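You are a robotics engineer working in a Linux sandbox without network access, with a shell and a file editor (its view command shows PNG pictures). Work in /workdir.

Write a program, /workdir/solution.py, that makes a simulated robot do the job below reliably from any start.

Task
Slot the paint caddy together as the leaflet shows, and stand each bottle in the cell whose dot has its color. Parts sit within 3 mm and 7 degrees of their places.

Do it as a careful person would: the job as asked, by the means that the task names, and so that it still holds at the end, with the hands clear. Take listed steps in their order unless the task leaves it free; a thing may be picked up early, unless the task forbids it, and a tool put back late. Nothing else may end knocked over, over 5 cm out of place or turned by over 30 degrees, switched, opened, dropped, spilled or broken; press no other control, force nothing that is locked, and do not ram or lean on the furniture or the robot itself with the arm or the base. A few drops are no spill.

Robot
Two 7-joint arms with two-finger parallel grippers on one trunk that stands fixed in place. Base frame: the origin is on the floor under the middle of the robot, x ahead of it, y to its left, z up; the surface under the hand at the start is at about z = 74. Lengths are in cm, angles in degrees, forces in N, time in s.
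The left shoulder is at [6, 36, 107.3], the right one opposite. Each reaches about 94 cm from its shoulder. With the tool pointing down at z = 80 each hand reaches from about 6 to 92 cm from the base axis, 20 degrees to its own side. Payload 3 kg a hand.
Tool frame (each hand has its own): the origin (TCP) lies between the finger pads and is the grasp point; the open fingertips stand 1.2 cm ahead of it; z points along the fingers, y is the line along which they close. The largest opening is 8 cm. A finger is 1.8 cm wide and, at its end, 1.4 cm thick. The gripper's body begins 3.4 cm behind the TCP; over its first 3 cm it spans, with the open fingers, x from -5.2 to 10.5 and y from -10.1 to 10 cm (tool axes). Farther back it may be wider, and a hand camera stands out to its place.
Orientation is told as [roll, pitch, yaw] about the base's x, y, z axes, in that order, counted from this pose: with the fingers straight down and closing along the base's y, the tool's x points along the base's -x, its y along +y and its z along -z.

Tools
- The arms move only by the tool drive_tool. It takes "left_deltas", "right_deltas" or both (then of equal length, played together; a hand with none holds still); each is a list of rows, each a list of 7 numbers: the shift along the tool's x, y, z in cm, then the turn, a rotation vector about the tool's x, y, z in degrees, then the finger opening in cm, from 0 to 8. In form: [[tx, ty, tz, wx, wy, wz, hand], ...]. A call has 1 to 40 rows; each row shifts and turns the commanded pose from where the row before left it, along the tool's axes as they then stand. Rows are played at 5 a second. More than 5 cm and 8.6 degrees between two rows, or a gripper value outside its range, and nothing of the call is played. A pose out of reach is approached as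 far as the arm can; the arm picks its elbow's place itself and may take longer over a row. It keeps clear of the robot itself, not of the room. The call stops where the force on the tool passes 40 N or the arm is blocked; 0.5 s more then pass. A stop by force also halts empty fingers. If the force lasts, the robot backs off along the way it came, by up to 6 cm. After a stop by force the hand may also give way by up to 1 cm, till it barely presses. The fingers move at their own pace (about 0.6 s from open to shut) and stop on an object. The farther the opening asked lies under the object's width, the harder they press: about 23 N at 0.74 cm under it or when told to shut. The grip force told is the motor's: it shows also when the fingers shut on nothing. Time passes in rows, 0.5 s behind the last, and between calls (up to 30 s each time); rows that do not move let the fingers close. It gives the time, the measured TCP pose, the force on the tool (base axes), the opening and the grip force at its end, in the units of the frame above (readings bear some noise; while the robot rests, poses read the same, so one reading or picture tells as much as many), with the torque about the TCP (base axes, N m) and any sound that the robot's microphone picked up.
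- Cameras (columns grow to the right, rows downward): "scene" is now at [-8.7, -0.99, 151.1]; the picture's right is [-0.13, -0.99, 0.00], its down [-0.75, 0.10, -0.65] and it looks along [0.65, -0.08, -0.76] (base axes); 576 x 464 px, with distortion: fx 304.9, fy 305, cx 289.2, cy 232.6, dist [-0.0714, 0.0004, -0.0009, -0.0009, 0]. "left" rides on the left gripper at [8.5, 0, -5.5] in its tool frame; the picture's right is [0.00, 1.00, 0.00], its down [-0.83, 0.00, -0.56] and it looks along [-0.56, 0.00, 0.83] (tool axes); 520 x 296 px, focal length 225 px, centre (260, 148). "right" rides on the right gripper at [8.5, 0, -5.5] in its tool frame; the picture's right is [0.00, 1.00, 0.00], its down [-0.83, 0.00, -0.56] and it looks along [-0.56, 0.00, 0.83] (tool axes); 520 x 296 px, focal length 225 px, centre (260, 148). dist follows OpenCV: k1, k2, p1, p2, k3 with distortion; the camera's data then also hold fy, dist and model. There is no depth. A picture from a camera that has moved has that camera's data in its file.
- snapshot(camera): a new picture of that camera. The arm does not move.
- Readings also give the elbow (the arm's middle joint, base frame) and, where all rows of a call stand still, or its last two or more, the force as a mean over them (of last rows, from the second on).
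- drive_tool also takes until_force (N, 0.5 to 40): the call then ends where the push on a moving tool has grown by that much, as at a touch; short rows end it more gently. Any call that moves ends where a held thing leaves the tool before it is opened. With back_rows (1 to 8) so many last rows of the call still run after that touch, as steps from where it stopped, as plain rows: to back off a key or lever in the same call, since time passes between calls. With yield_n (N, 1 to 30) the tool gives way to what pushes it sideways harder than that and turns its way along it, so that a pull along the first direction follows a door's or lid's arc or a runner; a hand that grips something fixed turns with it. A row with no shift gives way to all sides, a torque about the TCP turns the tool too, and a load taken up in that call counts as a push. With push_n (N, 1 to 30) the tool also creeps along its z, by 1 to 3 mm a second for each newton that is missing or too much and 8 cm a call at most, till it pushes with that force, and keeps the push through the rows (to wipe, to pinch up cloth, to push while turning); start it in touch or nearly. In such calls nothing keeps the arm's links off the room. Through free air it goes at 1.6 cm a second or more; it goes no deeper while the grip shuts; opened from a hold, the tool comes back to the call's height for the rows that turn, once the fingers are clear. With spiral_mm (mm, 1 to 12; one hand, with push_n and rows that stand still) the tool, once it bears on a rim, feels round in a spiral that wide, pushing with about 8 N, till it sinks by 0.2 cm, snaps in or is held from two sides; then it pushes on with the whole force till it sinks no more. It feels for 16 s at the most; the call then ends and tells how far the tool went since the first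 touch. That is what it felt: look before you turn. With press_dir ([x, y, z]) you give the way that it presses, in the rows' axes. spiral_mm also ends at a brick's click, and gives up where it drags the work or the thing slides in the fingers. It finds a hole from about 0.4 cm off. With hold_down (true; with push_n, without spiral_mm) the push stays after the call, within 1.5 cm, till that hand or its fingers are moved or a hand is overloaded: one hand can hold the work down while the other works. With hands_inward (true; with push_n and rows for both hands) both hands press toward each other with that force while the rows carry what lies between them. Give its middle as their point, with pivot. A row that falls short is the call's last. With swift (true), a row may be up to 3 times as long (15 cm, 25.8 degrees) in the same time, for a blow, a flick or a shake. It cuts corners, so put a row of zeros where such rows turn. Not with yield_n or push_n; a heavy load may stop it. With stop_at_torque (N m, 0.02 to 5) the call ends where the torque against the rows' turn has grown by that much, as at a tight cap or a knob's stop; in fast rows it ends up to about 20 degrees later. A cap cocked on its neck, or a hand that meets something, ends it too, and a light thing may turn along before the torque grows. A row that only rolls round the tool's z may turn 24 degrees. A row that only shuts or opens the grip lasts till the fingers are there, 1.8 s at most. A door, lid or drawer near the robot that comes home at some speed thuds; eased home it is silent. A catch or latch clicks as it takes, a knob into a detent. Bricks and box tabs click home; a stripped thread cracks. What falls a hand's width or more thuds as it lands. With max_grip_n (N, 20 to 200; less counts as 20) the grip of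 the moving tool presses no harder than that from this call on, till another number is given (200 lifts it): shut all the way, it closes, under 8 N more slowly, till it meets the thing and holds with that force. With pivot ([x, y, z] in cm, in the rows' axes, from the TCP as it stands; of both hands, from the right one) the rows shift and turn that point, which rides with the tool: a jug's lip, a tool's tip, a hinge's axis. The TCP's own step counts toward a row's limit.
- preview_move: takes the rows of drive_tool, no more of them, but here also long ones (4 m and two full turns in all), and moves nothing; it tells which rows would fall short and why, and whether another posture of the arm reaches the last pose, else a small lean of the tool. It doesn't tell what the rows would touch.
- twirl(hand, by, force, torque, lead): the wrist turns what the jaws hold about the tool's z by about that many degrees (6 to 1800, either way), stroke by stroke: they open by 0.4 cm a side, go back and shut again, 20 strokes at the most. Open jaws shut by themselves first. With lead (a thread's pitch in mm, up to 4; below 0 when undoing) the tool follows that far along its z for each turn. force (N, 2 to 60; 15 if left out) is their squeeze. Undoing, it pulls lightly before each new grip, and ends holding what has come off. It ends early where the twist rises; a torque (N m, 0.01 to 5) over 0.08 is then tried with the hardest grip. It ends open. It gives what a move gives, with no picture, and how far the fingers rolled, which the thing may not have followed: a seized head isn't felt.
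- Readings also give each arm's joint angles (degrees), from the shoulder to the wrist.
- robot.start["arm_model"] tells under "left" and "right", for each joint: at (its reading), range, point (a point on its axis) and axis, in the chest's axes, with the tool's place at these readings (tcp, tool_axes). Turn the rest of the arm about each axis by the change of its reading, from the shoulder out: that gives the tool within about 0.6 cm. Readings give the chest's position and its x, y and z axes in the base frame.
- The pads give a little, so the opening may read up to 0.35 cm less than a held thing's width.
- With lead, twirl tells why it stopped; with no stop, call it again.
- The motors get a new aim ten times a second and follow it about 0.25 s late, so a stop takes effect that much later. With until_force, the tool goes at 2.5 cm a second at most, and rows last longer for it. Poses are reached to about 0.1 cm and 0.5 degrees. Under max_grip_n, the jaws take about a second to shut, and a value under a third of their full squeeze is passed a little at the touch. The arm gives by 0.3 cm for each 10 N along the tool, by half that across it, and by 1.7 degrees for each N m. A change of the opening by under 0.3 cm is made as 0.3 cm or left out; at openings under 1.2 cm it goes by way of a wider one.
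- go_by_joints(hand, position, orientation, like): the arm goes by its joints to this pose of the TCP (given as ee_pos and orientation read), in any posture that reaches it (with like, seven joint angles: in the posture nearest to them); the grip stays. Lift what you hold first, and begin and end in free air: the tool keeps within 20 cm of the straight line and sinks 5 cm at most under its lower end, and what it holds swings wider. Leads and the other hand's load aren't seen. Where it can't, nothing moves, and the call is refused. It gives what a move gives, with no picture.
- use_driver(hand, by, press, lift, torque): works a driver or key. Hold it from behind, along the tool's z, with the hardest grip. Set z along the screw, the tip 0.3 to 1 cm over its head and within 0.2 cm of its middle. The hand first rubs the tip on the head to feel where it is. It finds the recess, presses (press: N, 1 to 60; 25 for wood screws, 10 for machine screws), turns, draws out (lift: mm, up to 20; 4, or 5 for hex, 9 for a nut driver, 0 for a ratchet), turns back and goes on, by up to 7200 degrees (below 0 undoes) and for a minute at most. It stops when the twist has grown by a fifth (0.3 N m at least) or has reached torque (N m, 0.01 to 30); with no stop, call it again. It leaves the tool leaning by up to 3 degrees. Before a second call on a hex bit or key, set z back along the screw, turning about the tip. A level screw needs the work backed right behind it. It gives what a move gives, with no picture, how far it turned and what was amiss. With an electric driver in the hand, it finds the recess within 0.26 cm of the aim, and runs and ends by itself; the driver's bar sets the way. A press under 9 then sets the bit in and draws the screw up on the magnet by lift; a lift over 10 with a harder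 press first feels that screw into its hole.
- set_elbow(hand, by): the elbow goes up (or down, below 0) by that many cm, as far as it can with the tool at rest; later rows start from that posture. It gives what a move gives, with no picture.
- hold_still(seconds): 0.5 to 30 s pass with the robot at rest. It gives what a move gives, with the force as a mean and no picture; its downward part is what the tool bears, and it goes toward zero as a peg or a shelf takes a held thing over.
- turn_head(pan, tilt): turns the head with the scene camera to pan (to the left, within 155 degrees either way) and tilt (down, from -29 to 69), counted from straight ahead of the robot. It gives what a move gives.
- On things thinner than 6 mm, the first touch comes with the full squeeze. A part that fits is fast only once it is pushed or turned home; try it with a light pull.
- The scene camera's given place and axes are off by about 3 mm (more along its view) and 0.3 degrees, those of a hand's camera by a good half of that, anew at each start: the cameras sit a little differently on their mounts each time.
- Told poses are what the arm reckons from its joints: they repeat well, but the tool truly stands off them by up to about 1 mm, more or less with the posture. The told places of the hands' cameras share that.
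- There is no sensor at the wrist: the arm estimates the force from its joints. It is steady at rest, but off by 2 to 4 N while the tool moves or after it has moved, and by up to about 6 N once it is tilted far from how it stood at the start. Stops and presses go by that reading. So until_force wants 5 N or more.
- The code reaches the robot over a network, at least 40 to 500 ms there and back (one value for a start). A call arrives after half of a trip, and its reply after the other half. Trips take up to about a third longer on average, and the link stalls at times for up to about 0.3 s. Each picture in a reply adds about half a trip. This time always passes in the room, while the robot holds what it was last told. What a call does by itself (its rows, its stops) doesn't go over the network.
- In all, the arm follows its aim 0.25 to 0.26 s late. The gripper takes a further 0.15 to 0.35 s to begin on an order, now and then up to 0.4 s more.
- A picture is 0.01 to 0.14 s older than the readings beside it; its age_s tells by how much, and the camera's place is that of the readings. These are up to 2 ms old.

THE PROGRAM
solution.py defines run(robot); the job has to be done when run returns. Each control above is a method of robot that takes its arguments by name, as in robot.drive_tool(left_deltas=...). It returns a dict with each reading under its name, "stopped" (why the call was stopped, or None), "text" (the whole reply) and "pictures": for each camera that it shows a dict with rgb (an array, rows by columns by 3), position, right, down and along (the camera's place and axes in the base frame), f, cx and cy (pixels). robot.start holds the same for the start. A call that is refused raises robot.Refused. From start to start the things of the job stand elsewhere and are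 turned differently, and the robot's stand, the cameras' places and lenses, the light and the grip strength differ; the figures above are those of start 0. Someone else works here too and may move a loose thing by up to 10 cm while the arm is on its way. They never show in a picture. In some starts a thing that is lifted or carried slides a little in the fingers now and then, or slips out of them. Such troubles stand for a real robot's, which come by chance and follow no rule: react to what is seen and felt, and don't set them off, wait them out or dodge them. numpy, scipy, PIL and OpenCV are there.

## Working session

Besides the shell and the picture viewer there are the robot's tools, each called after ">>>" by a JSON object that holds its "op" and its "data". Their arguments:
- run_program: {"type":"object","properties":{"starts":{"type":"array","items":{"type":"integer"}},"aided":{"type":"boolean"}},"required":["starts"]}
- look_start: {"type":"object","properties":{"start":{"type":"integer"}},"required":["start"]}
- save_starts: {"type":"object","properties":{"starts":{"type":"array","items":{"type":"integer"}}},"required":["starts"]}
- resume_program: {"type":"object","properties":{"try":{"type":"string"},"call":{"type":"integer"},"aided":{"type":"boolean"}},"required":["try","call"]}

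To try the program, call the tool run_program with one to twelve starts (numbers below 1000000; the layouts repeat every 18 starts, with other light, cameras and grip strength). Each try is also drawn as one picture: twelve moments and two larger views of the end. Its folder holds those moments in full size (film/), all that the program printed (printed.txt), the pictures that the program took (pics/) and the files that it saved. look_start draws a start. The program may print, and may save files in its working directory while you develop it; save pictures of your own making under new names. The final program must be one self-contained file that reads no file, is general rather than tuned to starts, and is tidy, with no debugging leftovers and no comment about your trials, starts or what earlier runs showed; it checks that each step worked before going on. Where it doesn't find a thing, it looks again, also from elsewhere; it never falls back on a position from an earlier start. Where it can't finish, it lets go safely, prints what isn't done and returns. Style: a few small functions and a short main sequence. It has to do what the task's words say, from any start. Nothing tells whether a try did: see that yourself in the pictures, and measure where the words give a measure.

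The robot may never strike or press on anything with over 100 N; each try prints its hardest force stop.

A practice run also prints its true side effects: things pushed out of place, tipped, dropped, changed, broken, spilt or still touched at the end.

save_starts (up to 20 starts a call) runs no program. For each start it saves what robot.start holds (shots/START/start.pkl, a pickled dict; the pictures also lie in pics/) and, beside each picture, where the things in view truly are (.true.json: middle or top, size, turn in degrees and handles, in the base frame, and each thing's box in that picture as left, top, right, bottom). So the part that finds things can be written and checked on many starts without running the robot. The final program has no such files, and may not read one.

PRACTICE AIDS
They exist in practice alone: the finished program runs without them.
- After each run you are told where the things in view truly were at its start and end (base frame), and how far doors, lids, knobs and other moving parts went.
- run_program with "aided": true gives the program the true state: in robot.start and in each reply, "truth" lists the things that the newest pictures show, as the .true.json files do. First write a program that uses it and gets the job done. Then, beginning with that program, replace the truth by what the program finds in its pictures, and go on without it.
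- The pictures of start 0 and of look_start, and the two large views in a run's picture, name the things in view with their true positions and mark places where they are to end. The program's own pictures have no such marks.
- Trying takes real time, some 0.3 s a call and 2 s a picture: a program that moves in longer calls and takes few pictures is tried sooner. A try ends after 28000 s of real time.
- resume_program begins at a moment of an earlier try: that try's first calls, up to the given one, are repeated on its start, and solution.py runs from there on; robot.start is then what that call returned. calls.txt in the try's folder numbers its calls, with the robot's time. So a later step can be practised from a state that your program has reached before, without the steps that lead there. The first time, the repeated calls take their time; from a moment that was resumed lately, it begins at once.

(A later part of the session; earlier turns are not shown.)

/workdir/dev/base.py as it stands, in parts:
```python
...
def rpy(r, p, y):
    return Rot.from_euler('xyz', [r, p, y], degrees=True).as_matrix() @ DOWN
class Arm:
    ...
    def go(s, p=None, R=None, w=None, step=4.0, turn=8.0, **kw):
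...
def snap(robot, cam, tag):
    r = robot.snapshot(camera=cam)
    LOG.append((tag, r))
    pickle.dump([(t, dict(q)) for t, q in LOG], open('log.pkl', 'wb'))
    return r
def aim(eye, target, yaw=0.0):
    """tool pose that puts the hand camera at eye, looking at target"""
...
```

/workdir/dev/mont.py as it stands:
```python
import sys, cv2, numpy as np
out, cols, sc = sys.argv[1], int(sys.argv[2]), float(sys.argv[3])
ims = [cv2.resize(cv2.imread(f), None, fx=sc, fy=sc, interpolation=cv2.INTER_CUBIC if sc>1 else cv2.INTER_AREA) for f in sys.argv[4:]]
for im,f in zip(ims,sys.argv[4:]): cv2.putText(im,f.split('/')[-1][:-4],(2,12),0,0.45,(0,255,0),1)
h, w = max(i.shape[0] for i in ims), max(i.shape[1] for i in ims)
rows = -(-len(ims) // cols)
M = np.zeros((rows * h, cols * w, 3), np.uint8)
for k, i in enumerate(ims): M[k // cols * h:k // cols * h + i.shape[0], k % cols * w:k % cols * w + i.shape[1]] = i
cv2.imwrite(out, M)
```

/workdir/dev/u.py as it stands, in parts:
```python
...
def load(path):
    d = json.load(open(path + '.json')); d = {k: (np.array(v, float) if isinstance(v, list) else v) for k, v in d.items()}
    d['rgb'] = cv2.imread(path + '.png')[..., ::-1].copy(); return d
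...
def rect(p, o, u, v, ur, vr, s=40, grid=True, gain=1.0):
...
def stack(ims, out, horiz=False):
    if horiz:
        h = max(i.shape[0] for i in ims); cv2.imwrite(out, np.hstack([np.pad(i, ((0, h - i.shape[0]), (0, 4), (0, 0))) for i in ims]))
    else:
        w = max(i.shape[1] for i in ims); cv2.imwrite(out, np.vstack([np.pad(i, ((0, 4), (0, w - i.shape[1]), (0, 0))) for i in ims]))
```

View /workdir/v/a.png

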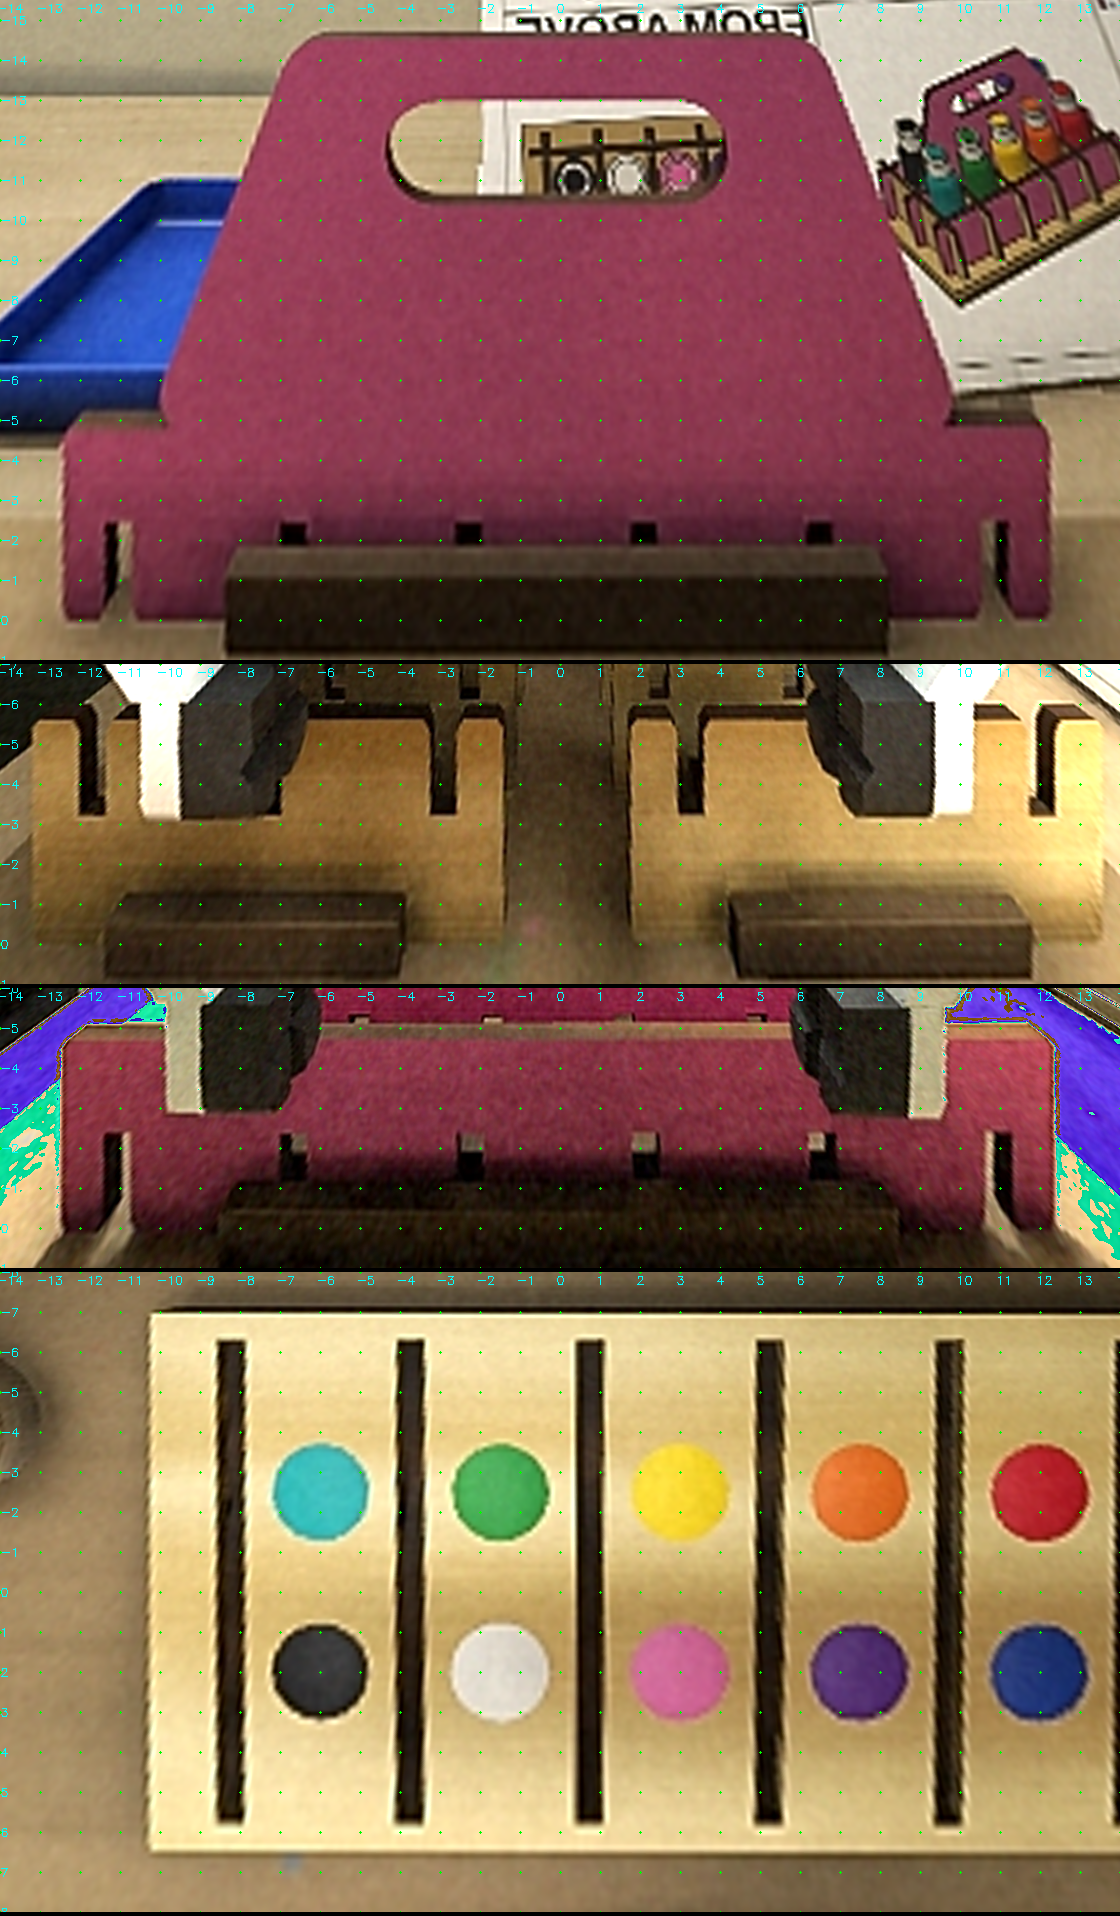

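```bash
cd /workdir
cat > dev/e2.py <<'EOF'
def run(robot):
    L, Rr = Arm(robot, 'left'), Arm(robot, 'right')
    L.go([46.7, 18.5, 86], rpy(0, 0, 0), 2.5)
    L.go([46.7, 18.5, 80.5]); snap(robot, 'left', 'pre')
    r = L.go(w=0); print(r['left_gripper_force']); snap(robot, 'left', 'grip')
    L.go([46.7, 18.5, 86], step=1); L.go([46, 10, 104]); snap(robot, 'left', 'held')
    Rr.go([50, -25, 108])
    p, R = aim([46, -10, 104], [46, 10, 103], 90)
    print(p, R)
    Rr.go(p + [0, -8, 0], R); snap(robot, 'right', 'hand')
    Rr.go(p + [0, 2, 0], R); snap(robot, 'right', 'hand')
    Rr.go(p + [0, 6, -3], R); snap(robot, 'right', 'hand')
    Rr.go(p + [0, -4, 0], R)
    L.go(R=rpy(0, 0, -90)); snap(robot, 'right', 'hand')
    Rr.go(p + [0, 3, -2], R); snap(robot, 'right', 'hand')
    Rr.go(p + [0, -10, 0], R)
    L.go(R=rpy(0, 0, 0))
    Rr.go([50, -30, 108], rpy(0, 0, 0))
    L.go([54.7, 11, 90]); L.go([54.7, 11, 82.5]); snap(robot, 'left', 'above'); snap(robot, 'right', 'above')
    L.go([54.7, 11, 80.5], step=0.15, until_force=6); snap(robot, 'left', 'in')
    L.go(w=2.5); L.go([54.7, 11, 88]); snap(robot, 'left', 'after')
    # is the base fixed?
    L.go([44, 0, 88], w=0); L.go([44, 0, 76.5]); L.go([50, 0, 76.5], step=0.2, until_force=12)
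    L.go([44, 0, 76.5]); L.go([54, -3, 95], w=8); snap(robot, 'left', 'after')
EOF
cat dev/base.py dev/e2.py > solution.py
```

```text
(no output)
```

>>> {"op": "run_program", "data": {"starts": [0]}}

```text
start 0: the program ran to its end; ended at 48 s after 38 calls; force stops 3, the hardest at 57 N; side effects: none; picture: runs/004_start0/film.png
truly, at the start (base frame, cm): short caddy divider middle [46.7, 18.5, 77.7], turned 0.0 degrees; short caddy divider middle [61.7, 18.5, 77.7], turned 0.0 degrees; short caddy divider middle [46.7, 23.0, 77.7], turned 0.0 degrees; short caddy divider middle [61.7, 23.0, 77.7], turned 0.0 degrees; short caddy divider middle [46.7, 27.5, 77.7], turned 0.0 degrees; short caddy divider middle [61.7, 27.5, 77.7], turned 0.0 degrees; long caddy side middle [54.9, 32.0, 77.3], turned 0.0 degrees; long caddy side middle [54.9, 36.5, 77.3], turned 0.0 degrees; caddy handle panel middle [67.4, -3.0, 82.2], turned -90.0 degrees; sealed red acrylic bottle middle [42.7, -32.4, 79.9], turned 81.0 degrees; sealed orange acrylic bottle middle [44.4, -19.0, 79.9], turned -86.0 degrees; sealed yellow acrylic bottle middle [45.8, -46.1, 79.0], turned -1.0 degrees; sealed green acrylic bottle middle [62.1, -45.3, 79.0], turned -7.0 degrees; sealed teal acrylic bottle middle [38.3, -39.6, 79.9], turned 95.0 degrees; sealed blue acrylic bottle middle [77.8, -32.7, 75.7], turned -91.0 degrees; sealed purple acrylic bottle middle [64.3, -32.0, 79.9], turned 13.0 degrees
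truly, at the end (base frame, cm): short caddy divider middle [54.4, 8.4, 76.6], turned 0.0 degrees; short caddy divider middle [61.7, 18.5, 77.7], turned 0.0 degrees; short caddy divider middle [46.7, 23.0, 77.7], turned 0.0 degrees; short caddy divider middle [61.7, 23.0, 77.7], turned 0.0 degrees; short caddy divider middle [46.7, 27.5, 77.7], turned 0.0 degrees; short caddy divider middle [61.7, 27.5, 77.7], turned 0.0 degrees; long caddy side middle [54.9, 32.0, 77.3], turned 0.0 degrees; long caddy side middle [54.9, 36.5, 77.3], turned 0.0 degrees; caddy handle panel middle [67.4, -3.0, 82.2], turned -90.0 degrees; sealed red acrylic bottle middle [42.7, -32.4, 79.9], turned 81.0 degrees; sealed orange acrylic bottle middle [44.4, -19.0, 79.9], turned -86.0 degrees; sealed yellow acrylic bottle middle [45.8, -46.1, 79.0], turned -1.0 degrees; sealed green acrylic bottle middle [62.1, -45.3, 79.0], turned -7.0 degrees; sealed teal acrylic bottle middle [38.3, -39.6, 79.9], turned 95.0 degrees; sealed blue acrylic bottle middle [77.8, -32.7, 75.7], turned -91.0 degrees; sealed purple acrylic bottle middle [64.3, -32.0, 79.9], turned 13.0 degrees
m after the stop) (hand on the other arm); the commanded pose is now the measured one t 17.6
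right go [ 46.    -4.49 107.46] err [ 0.   -0.15  0.09] [-0.51 -0.43  0.04] F [-2.8  0.9 -0.8] w 8.0 stop None t 19.1
left go [ 46.  10. 104.] err [ 0.18  1.42 -1.16] [-2.72  1.25  2.07] F [ 0.8 -2.5  0.8] w 0.58 stop None t 22.2
right go [ 46.     2.51 105.46] err [-0.03 -0.23 -0.02] [-0.61 -0.37  0.12] F [-3.1 -0.7  1.3] w 8.0 stop None t 23.7
right go [ 46.   -10.49 107.46] err [ 0.01 -0.23  0.15] [-0.51 -0.49  0.06] F [-2.9  0.7  2. ] w 8.0 stop None t 25.5
left go [ 46.  10. 104.] err [ 0.19  1.47 -1.13] [-2.91  0.97  1.32] F [-1.   0.   0.6] w 0.58 stop None t 28.7
right go [ 50. -30. 108.] err [ 0.02 -0.13  0.32] [-0.7 -0.2 -0.2] F [-1.2  1.2 -0.9] w 8.0 stop None t 32.0
left go [54.7 11.  90. ] err [-0.13  0.98 -1.28] [-2.92  0.95  1.82] F [-2.8 -0.7  0.8] w 0.58 stop None t 33.7
left go [54.7 11.  82.5] err [-0.14  0.6  -0.82] [-2.81  0.86  1.72] F [-4.   0.9 12.2] w 0.58 stop None t 34.9
left go [54.7 11.  80.5] err [-0.11  0.57  1.19] [-2.91  0.96  1.72] F [-1.4 -0.8  1.3] w 0.58 stop stopped in row 3 (left hand): the force on the tool changed by as much as was asked; the commanded pose now lies on the row's line, as far along as the tool got t 37.0
left go [54.59 11.57 81.69] err [-0.09  0.    0.01] [0. 0. 0.] F [-1.8  0.   1.2] w 2.46 stop None t 38.6
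left go [54.7 11.  88. ] err [-0.18  0.06 -0.03] [ 0.1 -0.1 -0. ] F [-0.4 -1.2 -0.4] w 2.46 stop None t 39.7
left go [44.  0. 88.] err [-0.16  0.05 -0.01] [ 0.2  -0.09  0.1 ] F [-1.   0.7 -0.1] w 0.0 stop None t 41.5
left go [44.   0.  76.5] err [-0.03  0.06  4.75] [-0.1  0.1  0.2] F [-1.4  1.1  2.2] w 0.99 stop stopped in row 3 (left hand): the force on the tool passed its limit at 40 N (the readings are from after the stop); the commanded pose is now the measured one t 42.9
left go [50.   0.  76.5] err [-5.34 -0.01  4.66] [-0.8  -0.13 -0.09] F [-1.  -0.7 -1. ] w 0.0 stop stopped in row 6 (left hand): the force on the tool changed by as much as was asked; the commanded pose now lies on the row's line, as far along as the tool got t 44.7
left go [44.   0.  76.5] err [ 1.04 -0.48  4.4 ] [-2.48 -0.68  0.03] F [-1.9 -0.7  0. ] w 0.0 stop stopped in row 2 (left hand): the force on the tool passed its limit at 44 N (the readings are from after the stop); the commanded pose is now the measured one t 45.9
left go [54. -3. 95.] err [ 0.07 -0.08  0.08] [ 0.51 -0.18 -0.  ] F [-0.9  0.3  0.1] w 8.0 stop None t 47.6
```

```bash
cd /workdir; head -12 runs/004_start0/printed.txt | cut -c1-330; P=runs/004_start0/pics; ls $P | grep png | tr '\n' ' '; python3 dev/mont.py v/a.png 3 1.2 $(ls $P/*.png | tail -n +4)
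```

```text
left go [46.7 18.5 86. ] err [ 0.02  0.03 -0.01] [ 0.  -0.1  0. ] F [-2.1 -1.   1.8] w 2.53 stop None t 2.0
left go [46.7 18.5 80.5] err [-0.02  0.02 -0.05] [0. 0. 0.] F [-1.7 -1.6  0.8] w 2.53 stop None t 3.1
left go [46.7 18.5 80.5] err [ 0.    0.01 -0.02] [ 0.  -0.1  0. ] F [-1.5 -1.7  0.7] w 0.58 stop None t 5.2
22.7
left go [46.7 18.5 86. ] err [ 0.02  0.03 -0.05] [ 0.  -0.1  0. ] F [ 1.2 -0.5 -0.2] w 0.58 stop None t 7.4
left go [ 46.  10. 104.] err [-0.03 -0.01  0.03] [0. 0. 0.] F [-1.5 -0.7  0.3] w 0.58 stop None t 9.1
right go [ 50. -25. 108.] err [ 0.01 -0.07 -0.02] [ 0.  -0.2  0. ] F [-2.1  0.3 -0.6] w 8.0 stop None t 11.1
[ 46.          -0.48655714 107.46329394] [[ 0.         -1.          0.        ]
 [-0.60308437  0.          0.79767741]
 [-0.79767741  0.         -0.60308437]]
right go [ 46.    -8.49 107.46] err [-0.01  0.07  0.04] [ 0.19 -0.18  0.06] F [-2.9 -1.5  1.6] w 8.0 stop None t 14.4
right go [ 46.     1.51 107.46] err [ 0.21 -0.47  0.23] [ 1.19  0.11 -0.44] F [ -3.3 -12.4   3.5] w 8.0 stop None t 16.1
000_left.png 000_right.png 000_scene.png 003_left.png 006_left.png 009_left.png 013_right.png 015_right.png 018_right.png 022_right.png 024_right.png 032_left.png 033_right.png 035_left.png 039_left.png 046_left.png 
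```

View /workdir/v/a.png

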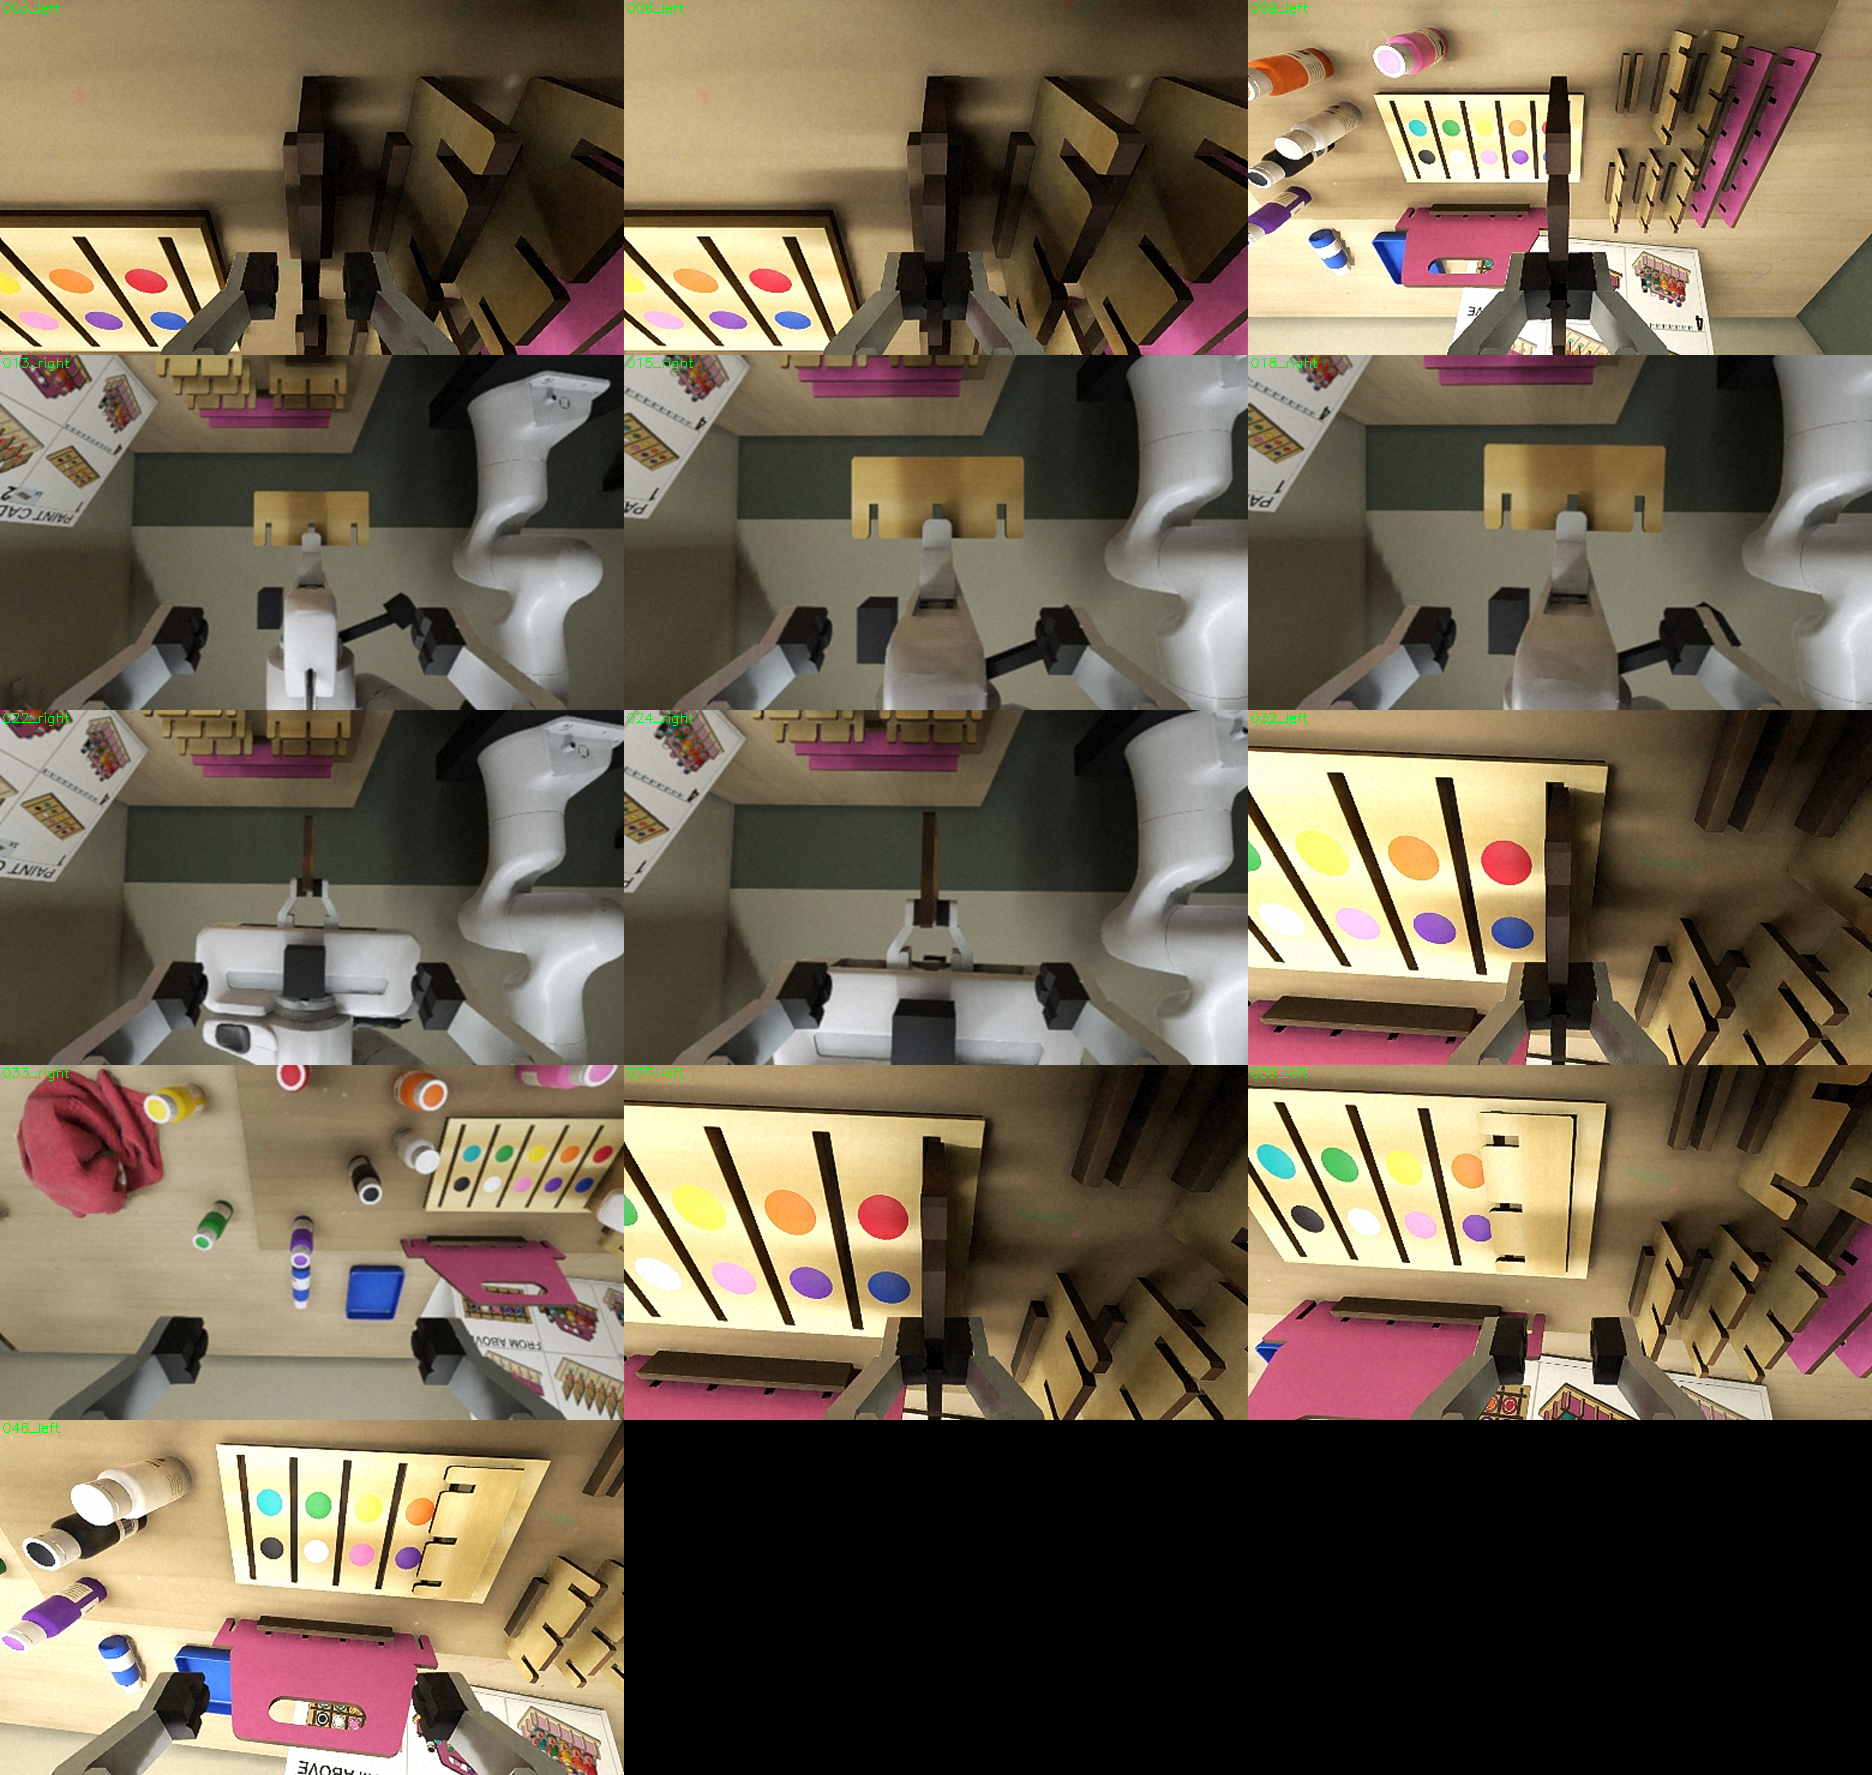

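```bash
cd /workdir; sed -n 9,11p runs/004_start0/printed.txt | cut -c1-400; cat > /tmp/a.py <<'EOF'
import sys; sys.path.insert(0,'dev')
from u import *
from base import rpy
L=pickle.load(open('runs/004_start0/log.pkl','rb'))
ims=[]
for k,(ax,off) in {3:(0,0),4:(0,-0.3),6:(1,-3)}.items():
    r=L[k][1]; p=r['pictures']['right']; R=rpy(*r['left_orientation']); t=np.array(r['left_ee_pos'])
    o=t+R[:,1-ax]*off*(1 if ax==0 else 1)
    ims.append(rect(p,o,R[:,ax],R[:,2],(-12,12),(-14 if k!=4 else -8,6),30 if k!=4 else 45,gain=1.4))
stack([ims[0],ims[2]],'/tmp/x.png',True); stack([cv2.imread('/tmp/x.png'),ims[1]],'v/a.png')
EOF
python3 /tmp/a.py
```

```text
 [-0.60308437  0.          0.79767741]
 [-0.79767741  0.         -0.60308437]]
right go [ 46.    -8.49 107.46] err [-0.01  0.07  0.04] [ 0.19 -0.18  0.06] F [-2.9 -1.5  1.6] w 8.0 stop None t 14.4Traceback (most recent call last):
  File "/tmp/a.py", line 7, in <module>
    r=L[k][1]; p=r['pictures']['right']; R=rpy(*r['left_orientation']); t=np.array(r['left_ee_pos'])
                                                ~^^^^^^^^^^^^^^^^^^^^
KeyError: 'left_orientation'
```

View /workdir/v/a.png

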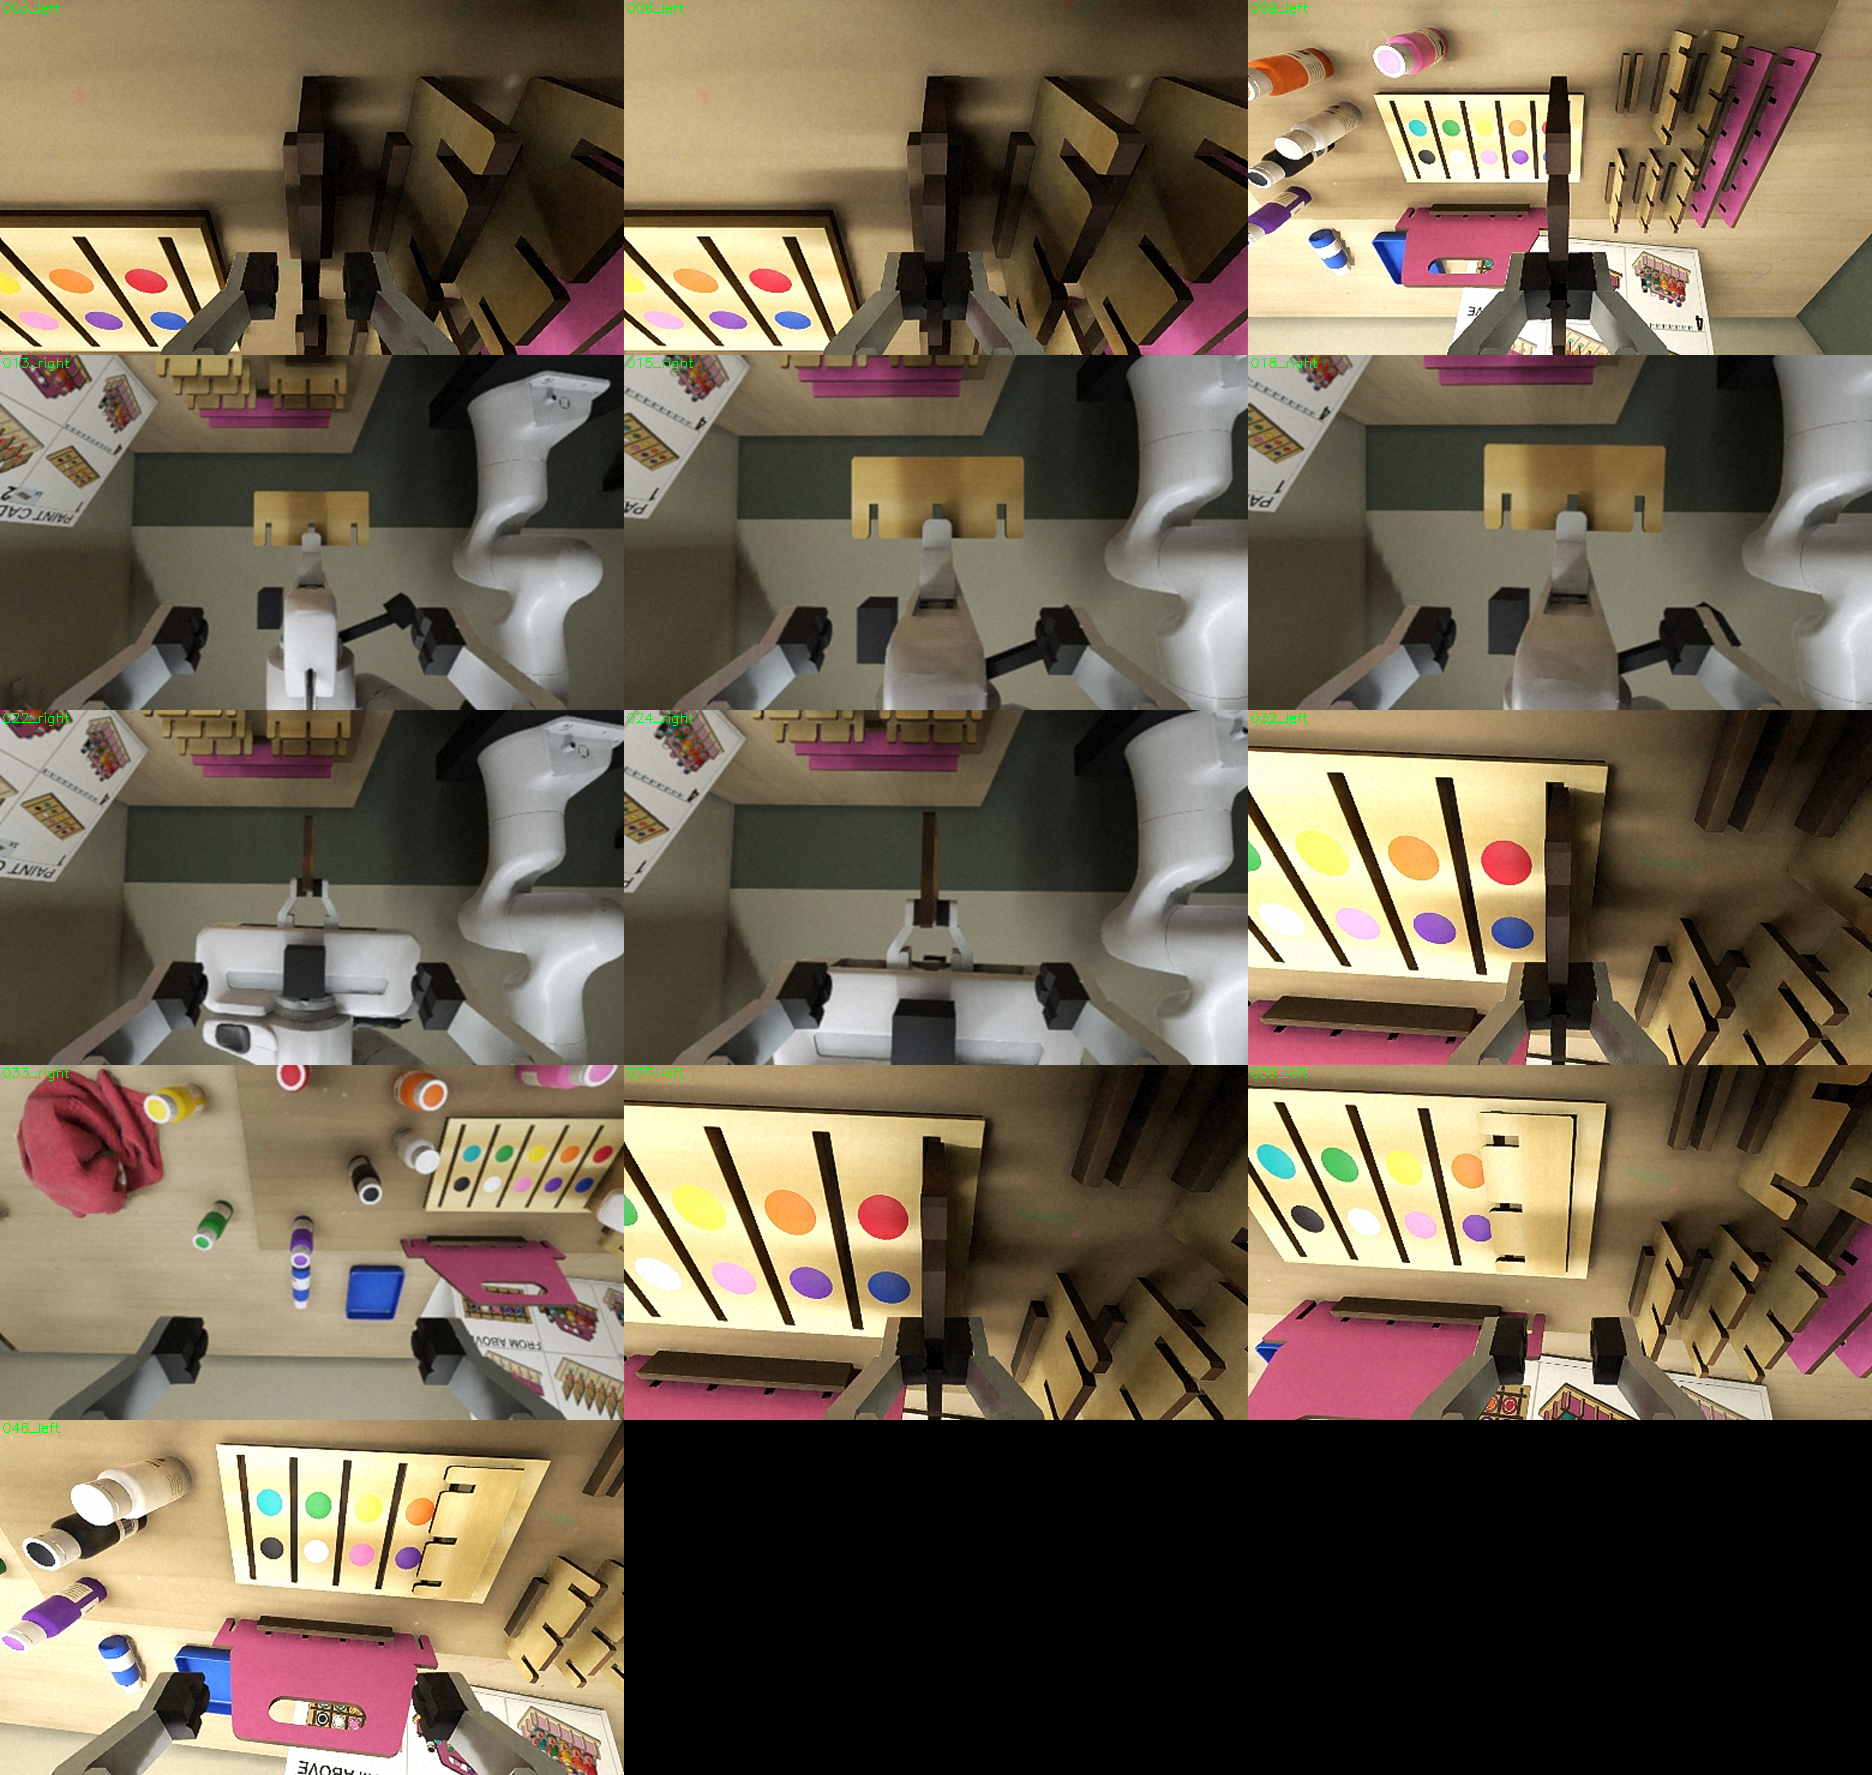

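```bash
cd /workdir; rm v/a.png; cat > /tmp/a.py <<'EOF'
import sys; sys.path.insert(0,'dev')
from u import *
from base import rpy
L=pickle.load(open('runs/004_start0/log.pkl','rb'))
print(L[3][1].keys(), L[3][1]['text'])
ims=[]
for k,(ax,off,t,R) in {3:(0,0,[45.97,9.99,104.03],rpy(0,0,0)),6:(1,0,[46.18,11.42,102.84],rpy(-2.72,1.25,2.07)@np.linalg.inv(rpy(0,0,0))@rpy(0,0,-90))}.items():
    r=L[k][1]; p=r['pictures']['right']; t=np.array(t)
    o=t+R[:,1-ax]*off
    ims.append(rect(p,o,R[:,ax],R[:,2],(-12,12),(-14,6),30,gain=1.4))
stack(ims,'v/a.png',True)
EOF
python3 /tmp/a.py
```

```text
dict_keys(['stopped', 'text', 'taken', 'pictures']) taken
```

View /workdir/v/a.png

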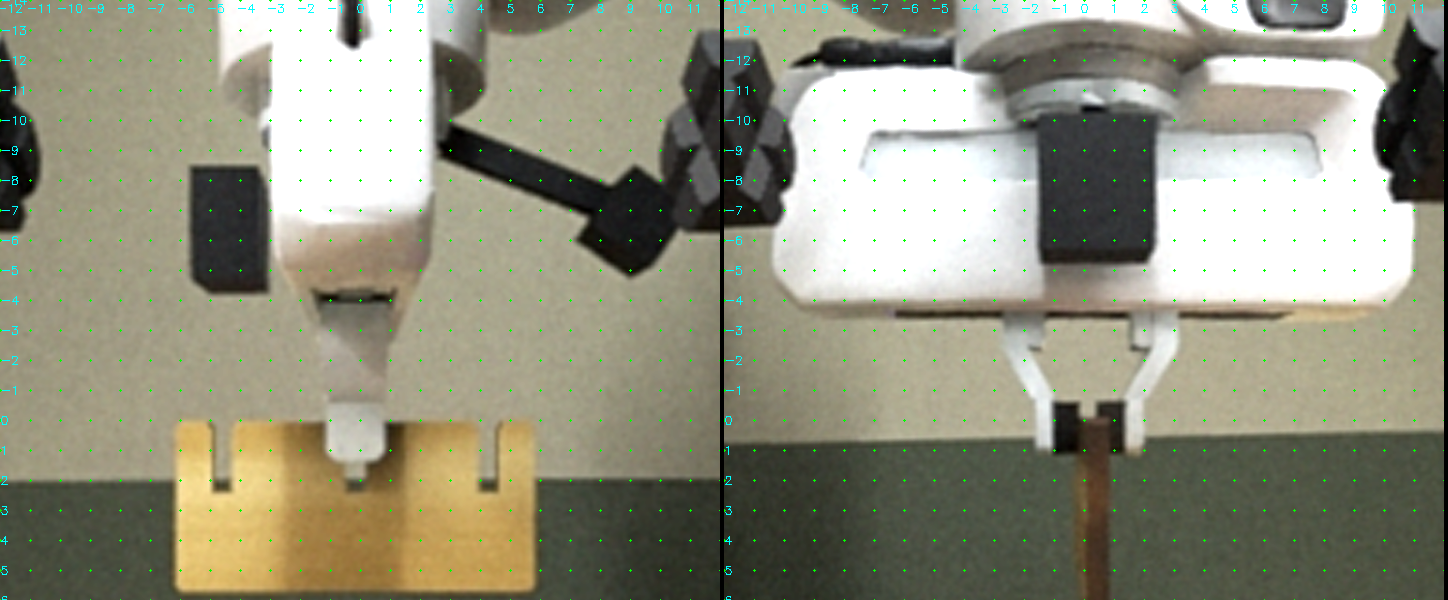

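```bash
cd /workdir
cat > dev/base.py <<'EOF'
import pickle, time
import numpy as np, cv2
from scipy.spatial.transform import Rotation as Rot
DOWN = np.diag([-1.0, 1.0, -1.0])
def rpy(r, p, y):
    return Rot.from_euler('xyz', [r, p, y], degrees=True).as_matrix() @ DOWN
STATE = {}
class Arm:
    def __init__(s, robot, side):
        s.robot, s.side, s.w = robot, side, 8.0
        STATE.update(robot.start)
    p = property(lambda s: np.array(STATE[s.side + '_ee_pos']))
    R = property(lambda s: rpy(*STATE[s.side + '_orientation']))
    width = property(lambda s: STATE[s.side + '_width'])
    force = property(lambda s: np.array(STATE[s.side + '_force']))
    def rows(s, p, R, w, step, turn):
        rv = Rot.from_matrix(s.R.T @ R).as_rotvec()
        n = int(max(1, np.ceil(np.linalg.norm(p - s.p) / step), np.ceil(np.degrees(np.linalg.norm(rv)) / turn)))
        out = []
        for i in range(n):
            Ri = s.R @ Rot.from_rotvec(rv * i / n).as_matrix()
            out.append([*(Ri.T @ (p - s.p) / n), *np.degrees(rv / n), w])
        return [[float(v) for v in r] for r in out]
    def go(s, p=None, R=None, w=None, step=4.0, turn=8.0, say=False, **kw):
        p = s.p if p is None else np.array(p, float); R = s.R if R is None else R
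        s.w = s.w if w is None else w
        rows = s.rows(p, R, s.w, step, turn)
        for k in range(0, len(rows), 40):
            r = s.robot.drive_tool(**{s.side + '_deltas': rows[k:k + 40]}, **kw)
            STATE.update(r)
            if r['stopped']: break
        if say or r['stopped'] or np.linalg.norm(s.p - p) > 0.5:
            note(s.side, 'go', np.round(p, 2), 'err', np.round(s.p - p, 2), np.round(np.degrees(Rot.from_matrix(s.R @ R.T).as_rotvec()), 2), 'F', s.force, 'w', s.width, 'stop', (r['stopped'] or '')[:90], 't', r['time'])
        return r
LOG = []
def note(*a):
    with open('notes.txt', 'a') as f: print(*a, file=f)
def snap(robot, cam, tag):
    r = robot.snapshot(camera=cam)
    LOG.append((tag, dict(r['pictures'][cam]), {k: v for k, v in STATE.items() if k not in ('pictures', 'text', 'arm_model', 'truth')}, r.get('truth')))
    pickle.dump(LOG, open('log.pkl', 'wb'))
    return r
EOF
cat > dev/e3.py <<'EOF'
def run(robot):
    L, Rr = Arm(robot, 'left'), Arm(robot, 'right')
    tr = robot.start['truth']
    th = tr['things'] if isinstance(tr, dict) and 'things' in tr else tr
    pickle.dump(tr, open('truth.pkl', 'wb'))
    H = [t for t in th if 'handle' in t['name']][0]['centre']
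    b = np.array([H[0] - 12.7, H[1] + 3, 0])
    L.go([46.5, 22, 112], rpy(0, 0, 0)); Rr.go([46.5, -26, 112], rpy(0, 0, 0))
    snap(robot, 'left', 'L0'); snap(robot, 'right', 'R0')
    Rr.go(b + [-10, -42, 104], rpy(0, 10, 0)); snap(robot, 'right', 'R1')
    Rr.go(b + [4, -42, 104], rpy(0, 0, 0)); snap(robot, 'right', 'R2')
    L.go(b + [-6, 0, 96], rpy(0, 0, 0)); snap(robot, 'left', 'L1')
    L.go(b + [-6, 0, 96], rpy(0, 0, -80)); snap(robot, 'left', 'L2')
    L.go(b + [-6, 0, 96], rpy(0, 0, 55)); snap(robot, 'left', 'L3')
    L.go(b + [-4, 27, 100], rpy(0, 0, 0)); snap(robot, 'left', 'L4')
    L.go(b + [0, 24, 100], rpy(0, 0, 75)); snap(robot, 'left', 'L5')
    L.go(b + [0, 32, 100], rpy(0, 0, 0))
    L.go(b + [0, 32, 100], rpy(0, 0, -80)); snap(robot, 'left', 'L6')
    L.go([45, 42, 108], rpy(0, 0, 0))
    Rr.go(b + [4, -24, 104], rpy(0, 0, 0)); snap(robot, 'right', 'R3')
    Rr.go(b + [-12, -22, 104], rpy(0, 10, 0)); snap(robot, 'right', 'R4')
    Rr.go(b + [-12, 0, 104], rpy(0, 10, 0)); snap(robot, 'right', 'R5')
    Rr.go(b + [-6, 0, 96], rpy(0, 0, 0)); snap(robot, 'right', 'R6')
    Rr.go(b + [-6, 0, 96], rpy(0, 0, 80)); snap(robot, 'right', 'R7')
    Rr.go(b + [-6, 0, 96], rpy(0, 0, -55)); snap(robot, 'right', 'R8')
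EOF
cat dev/base.py dev/e3.py > solution.py
```

```text
(no output)
```

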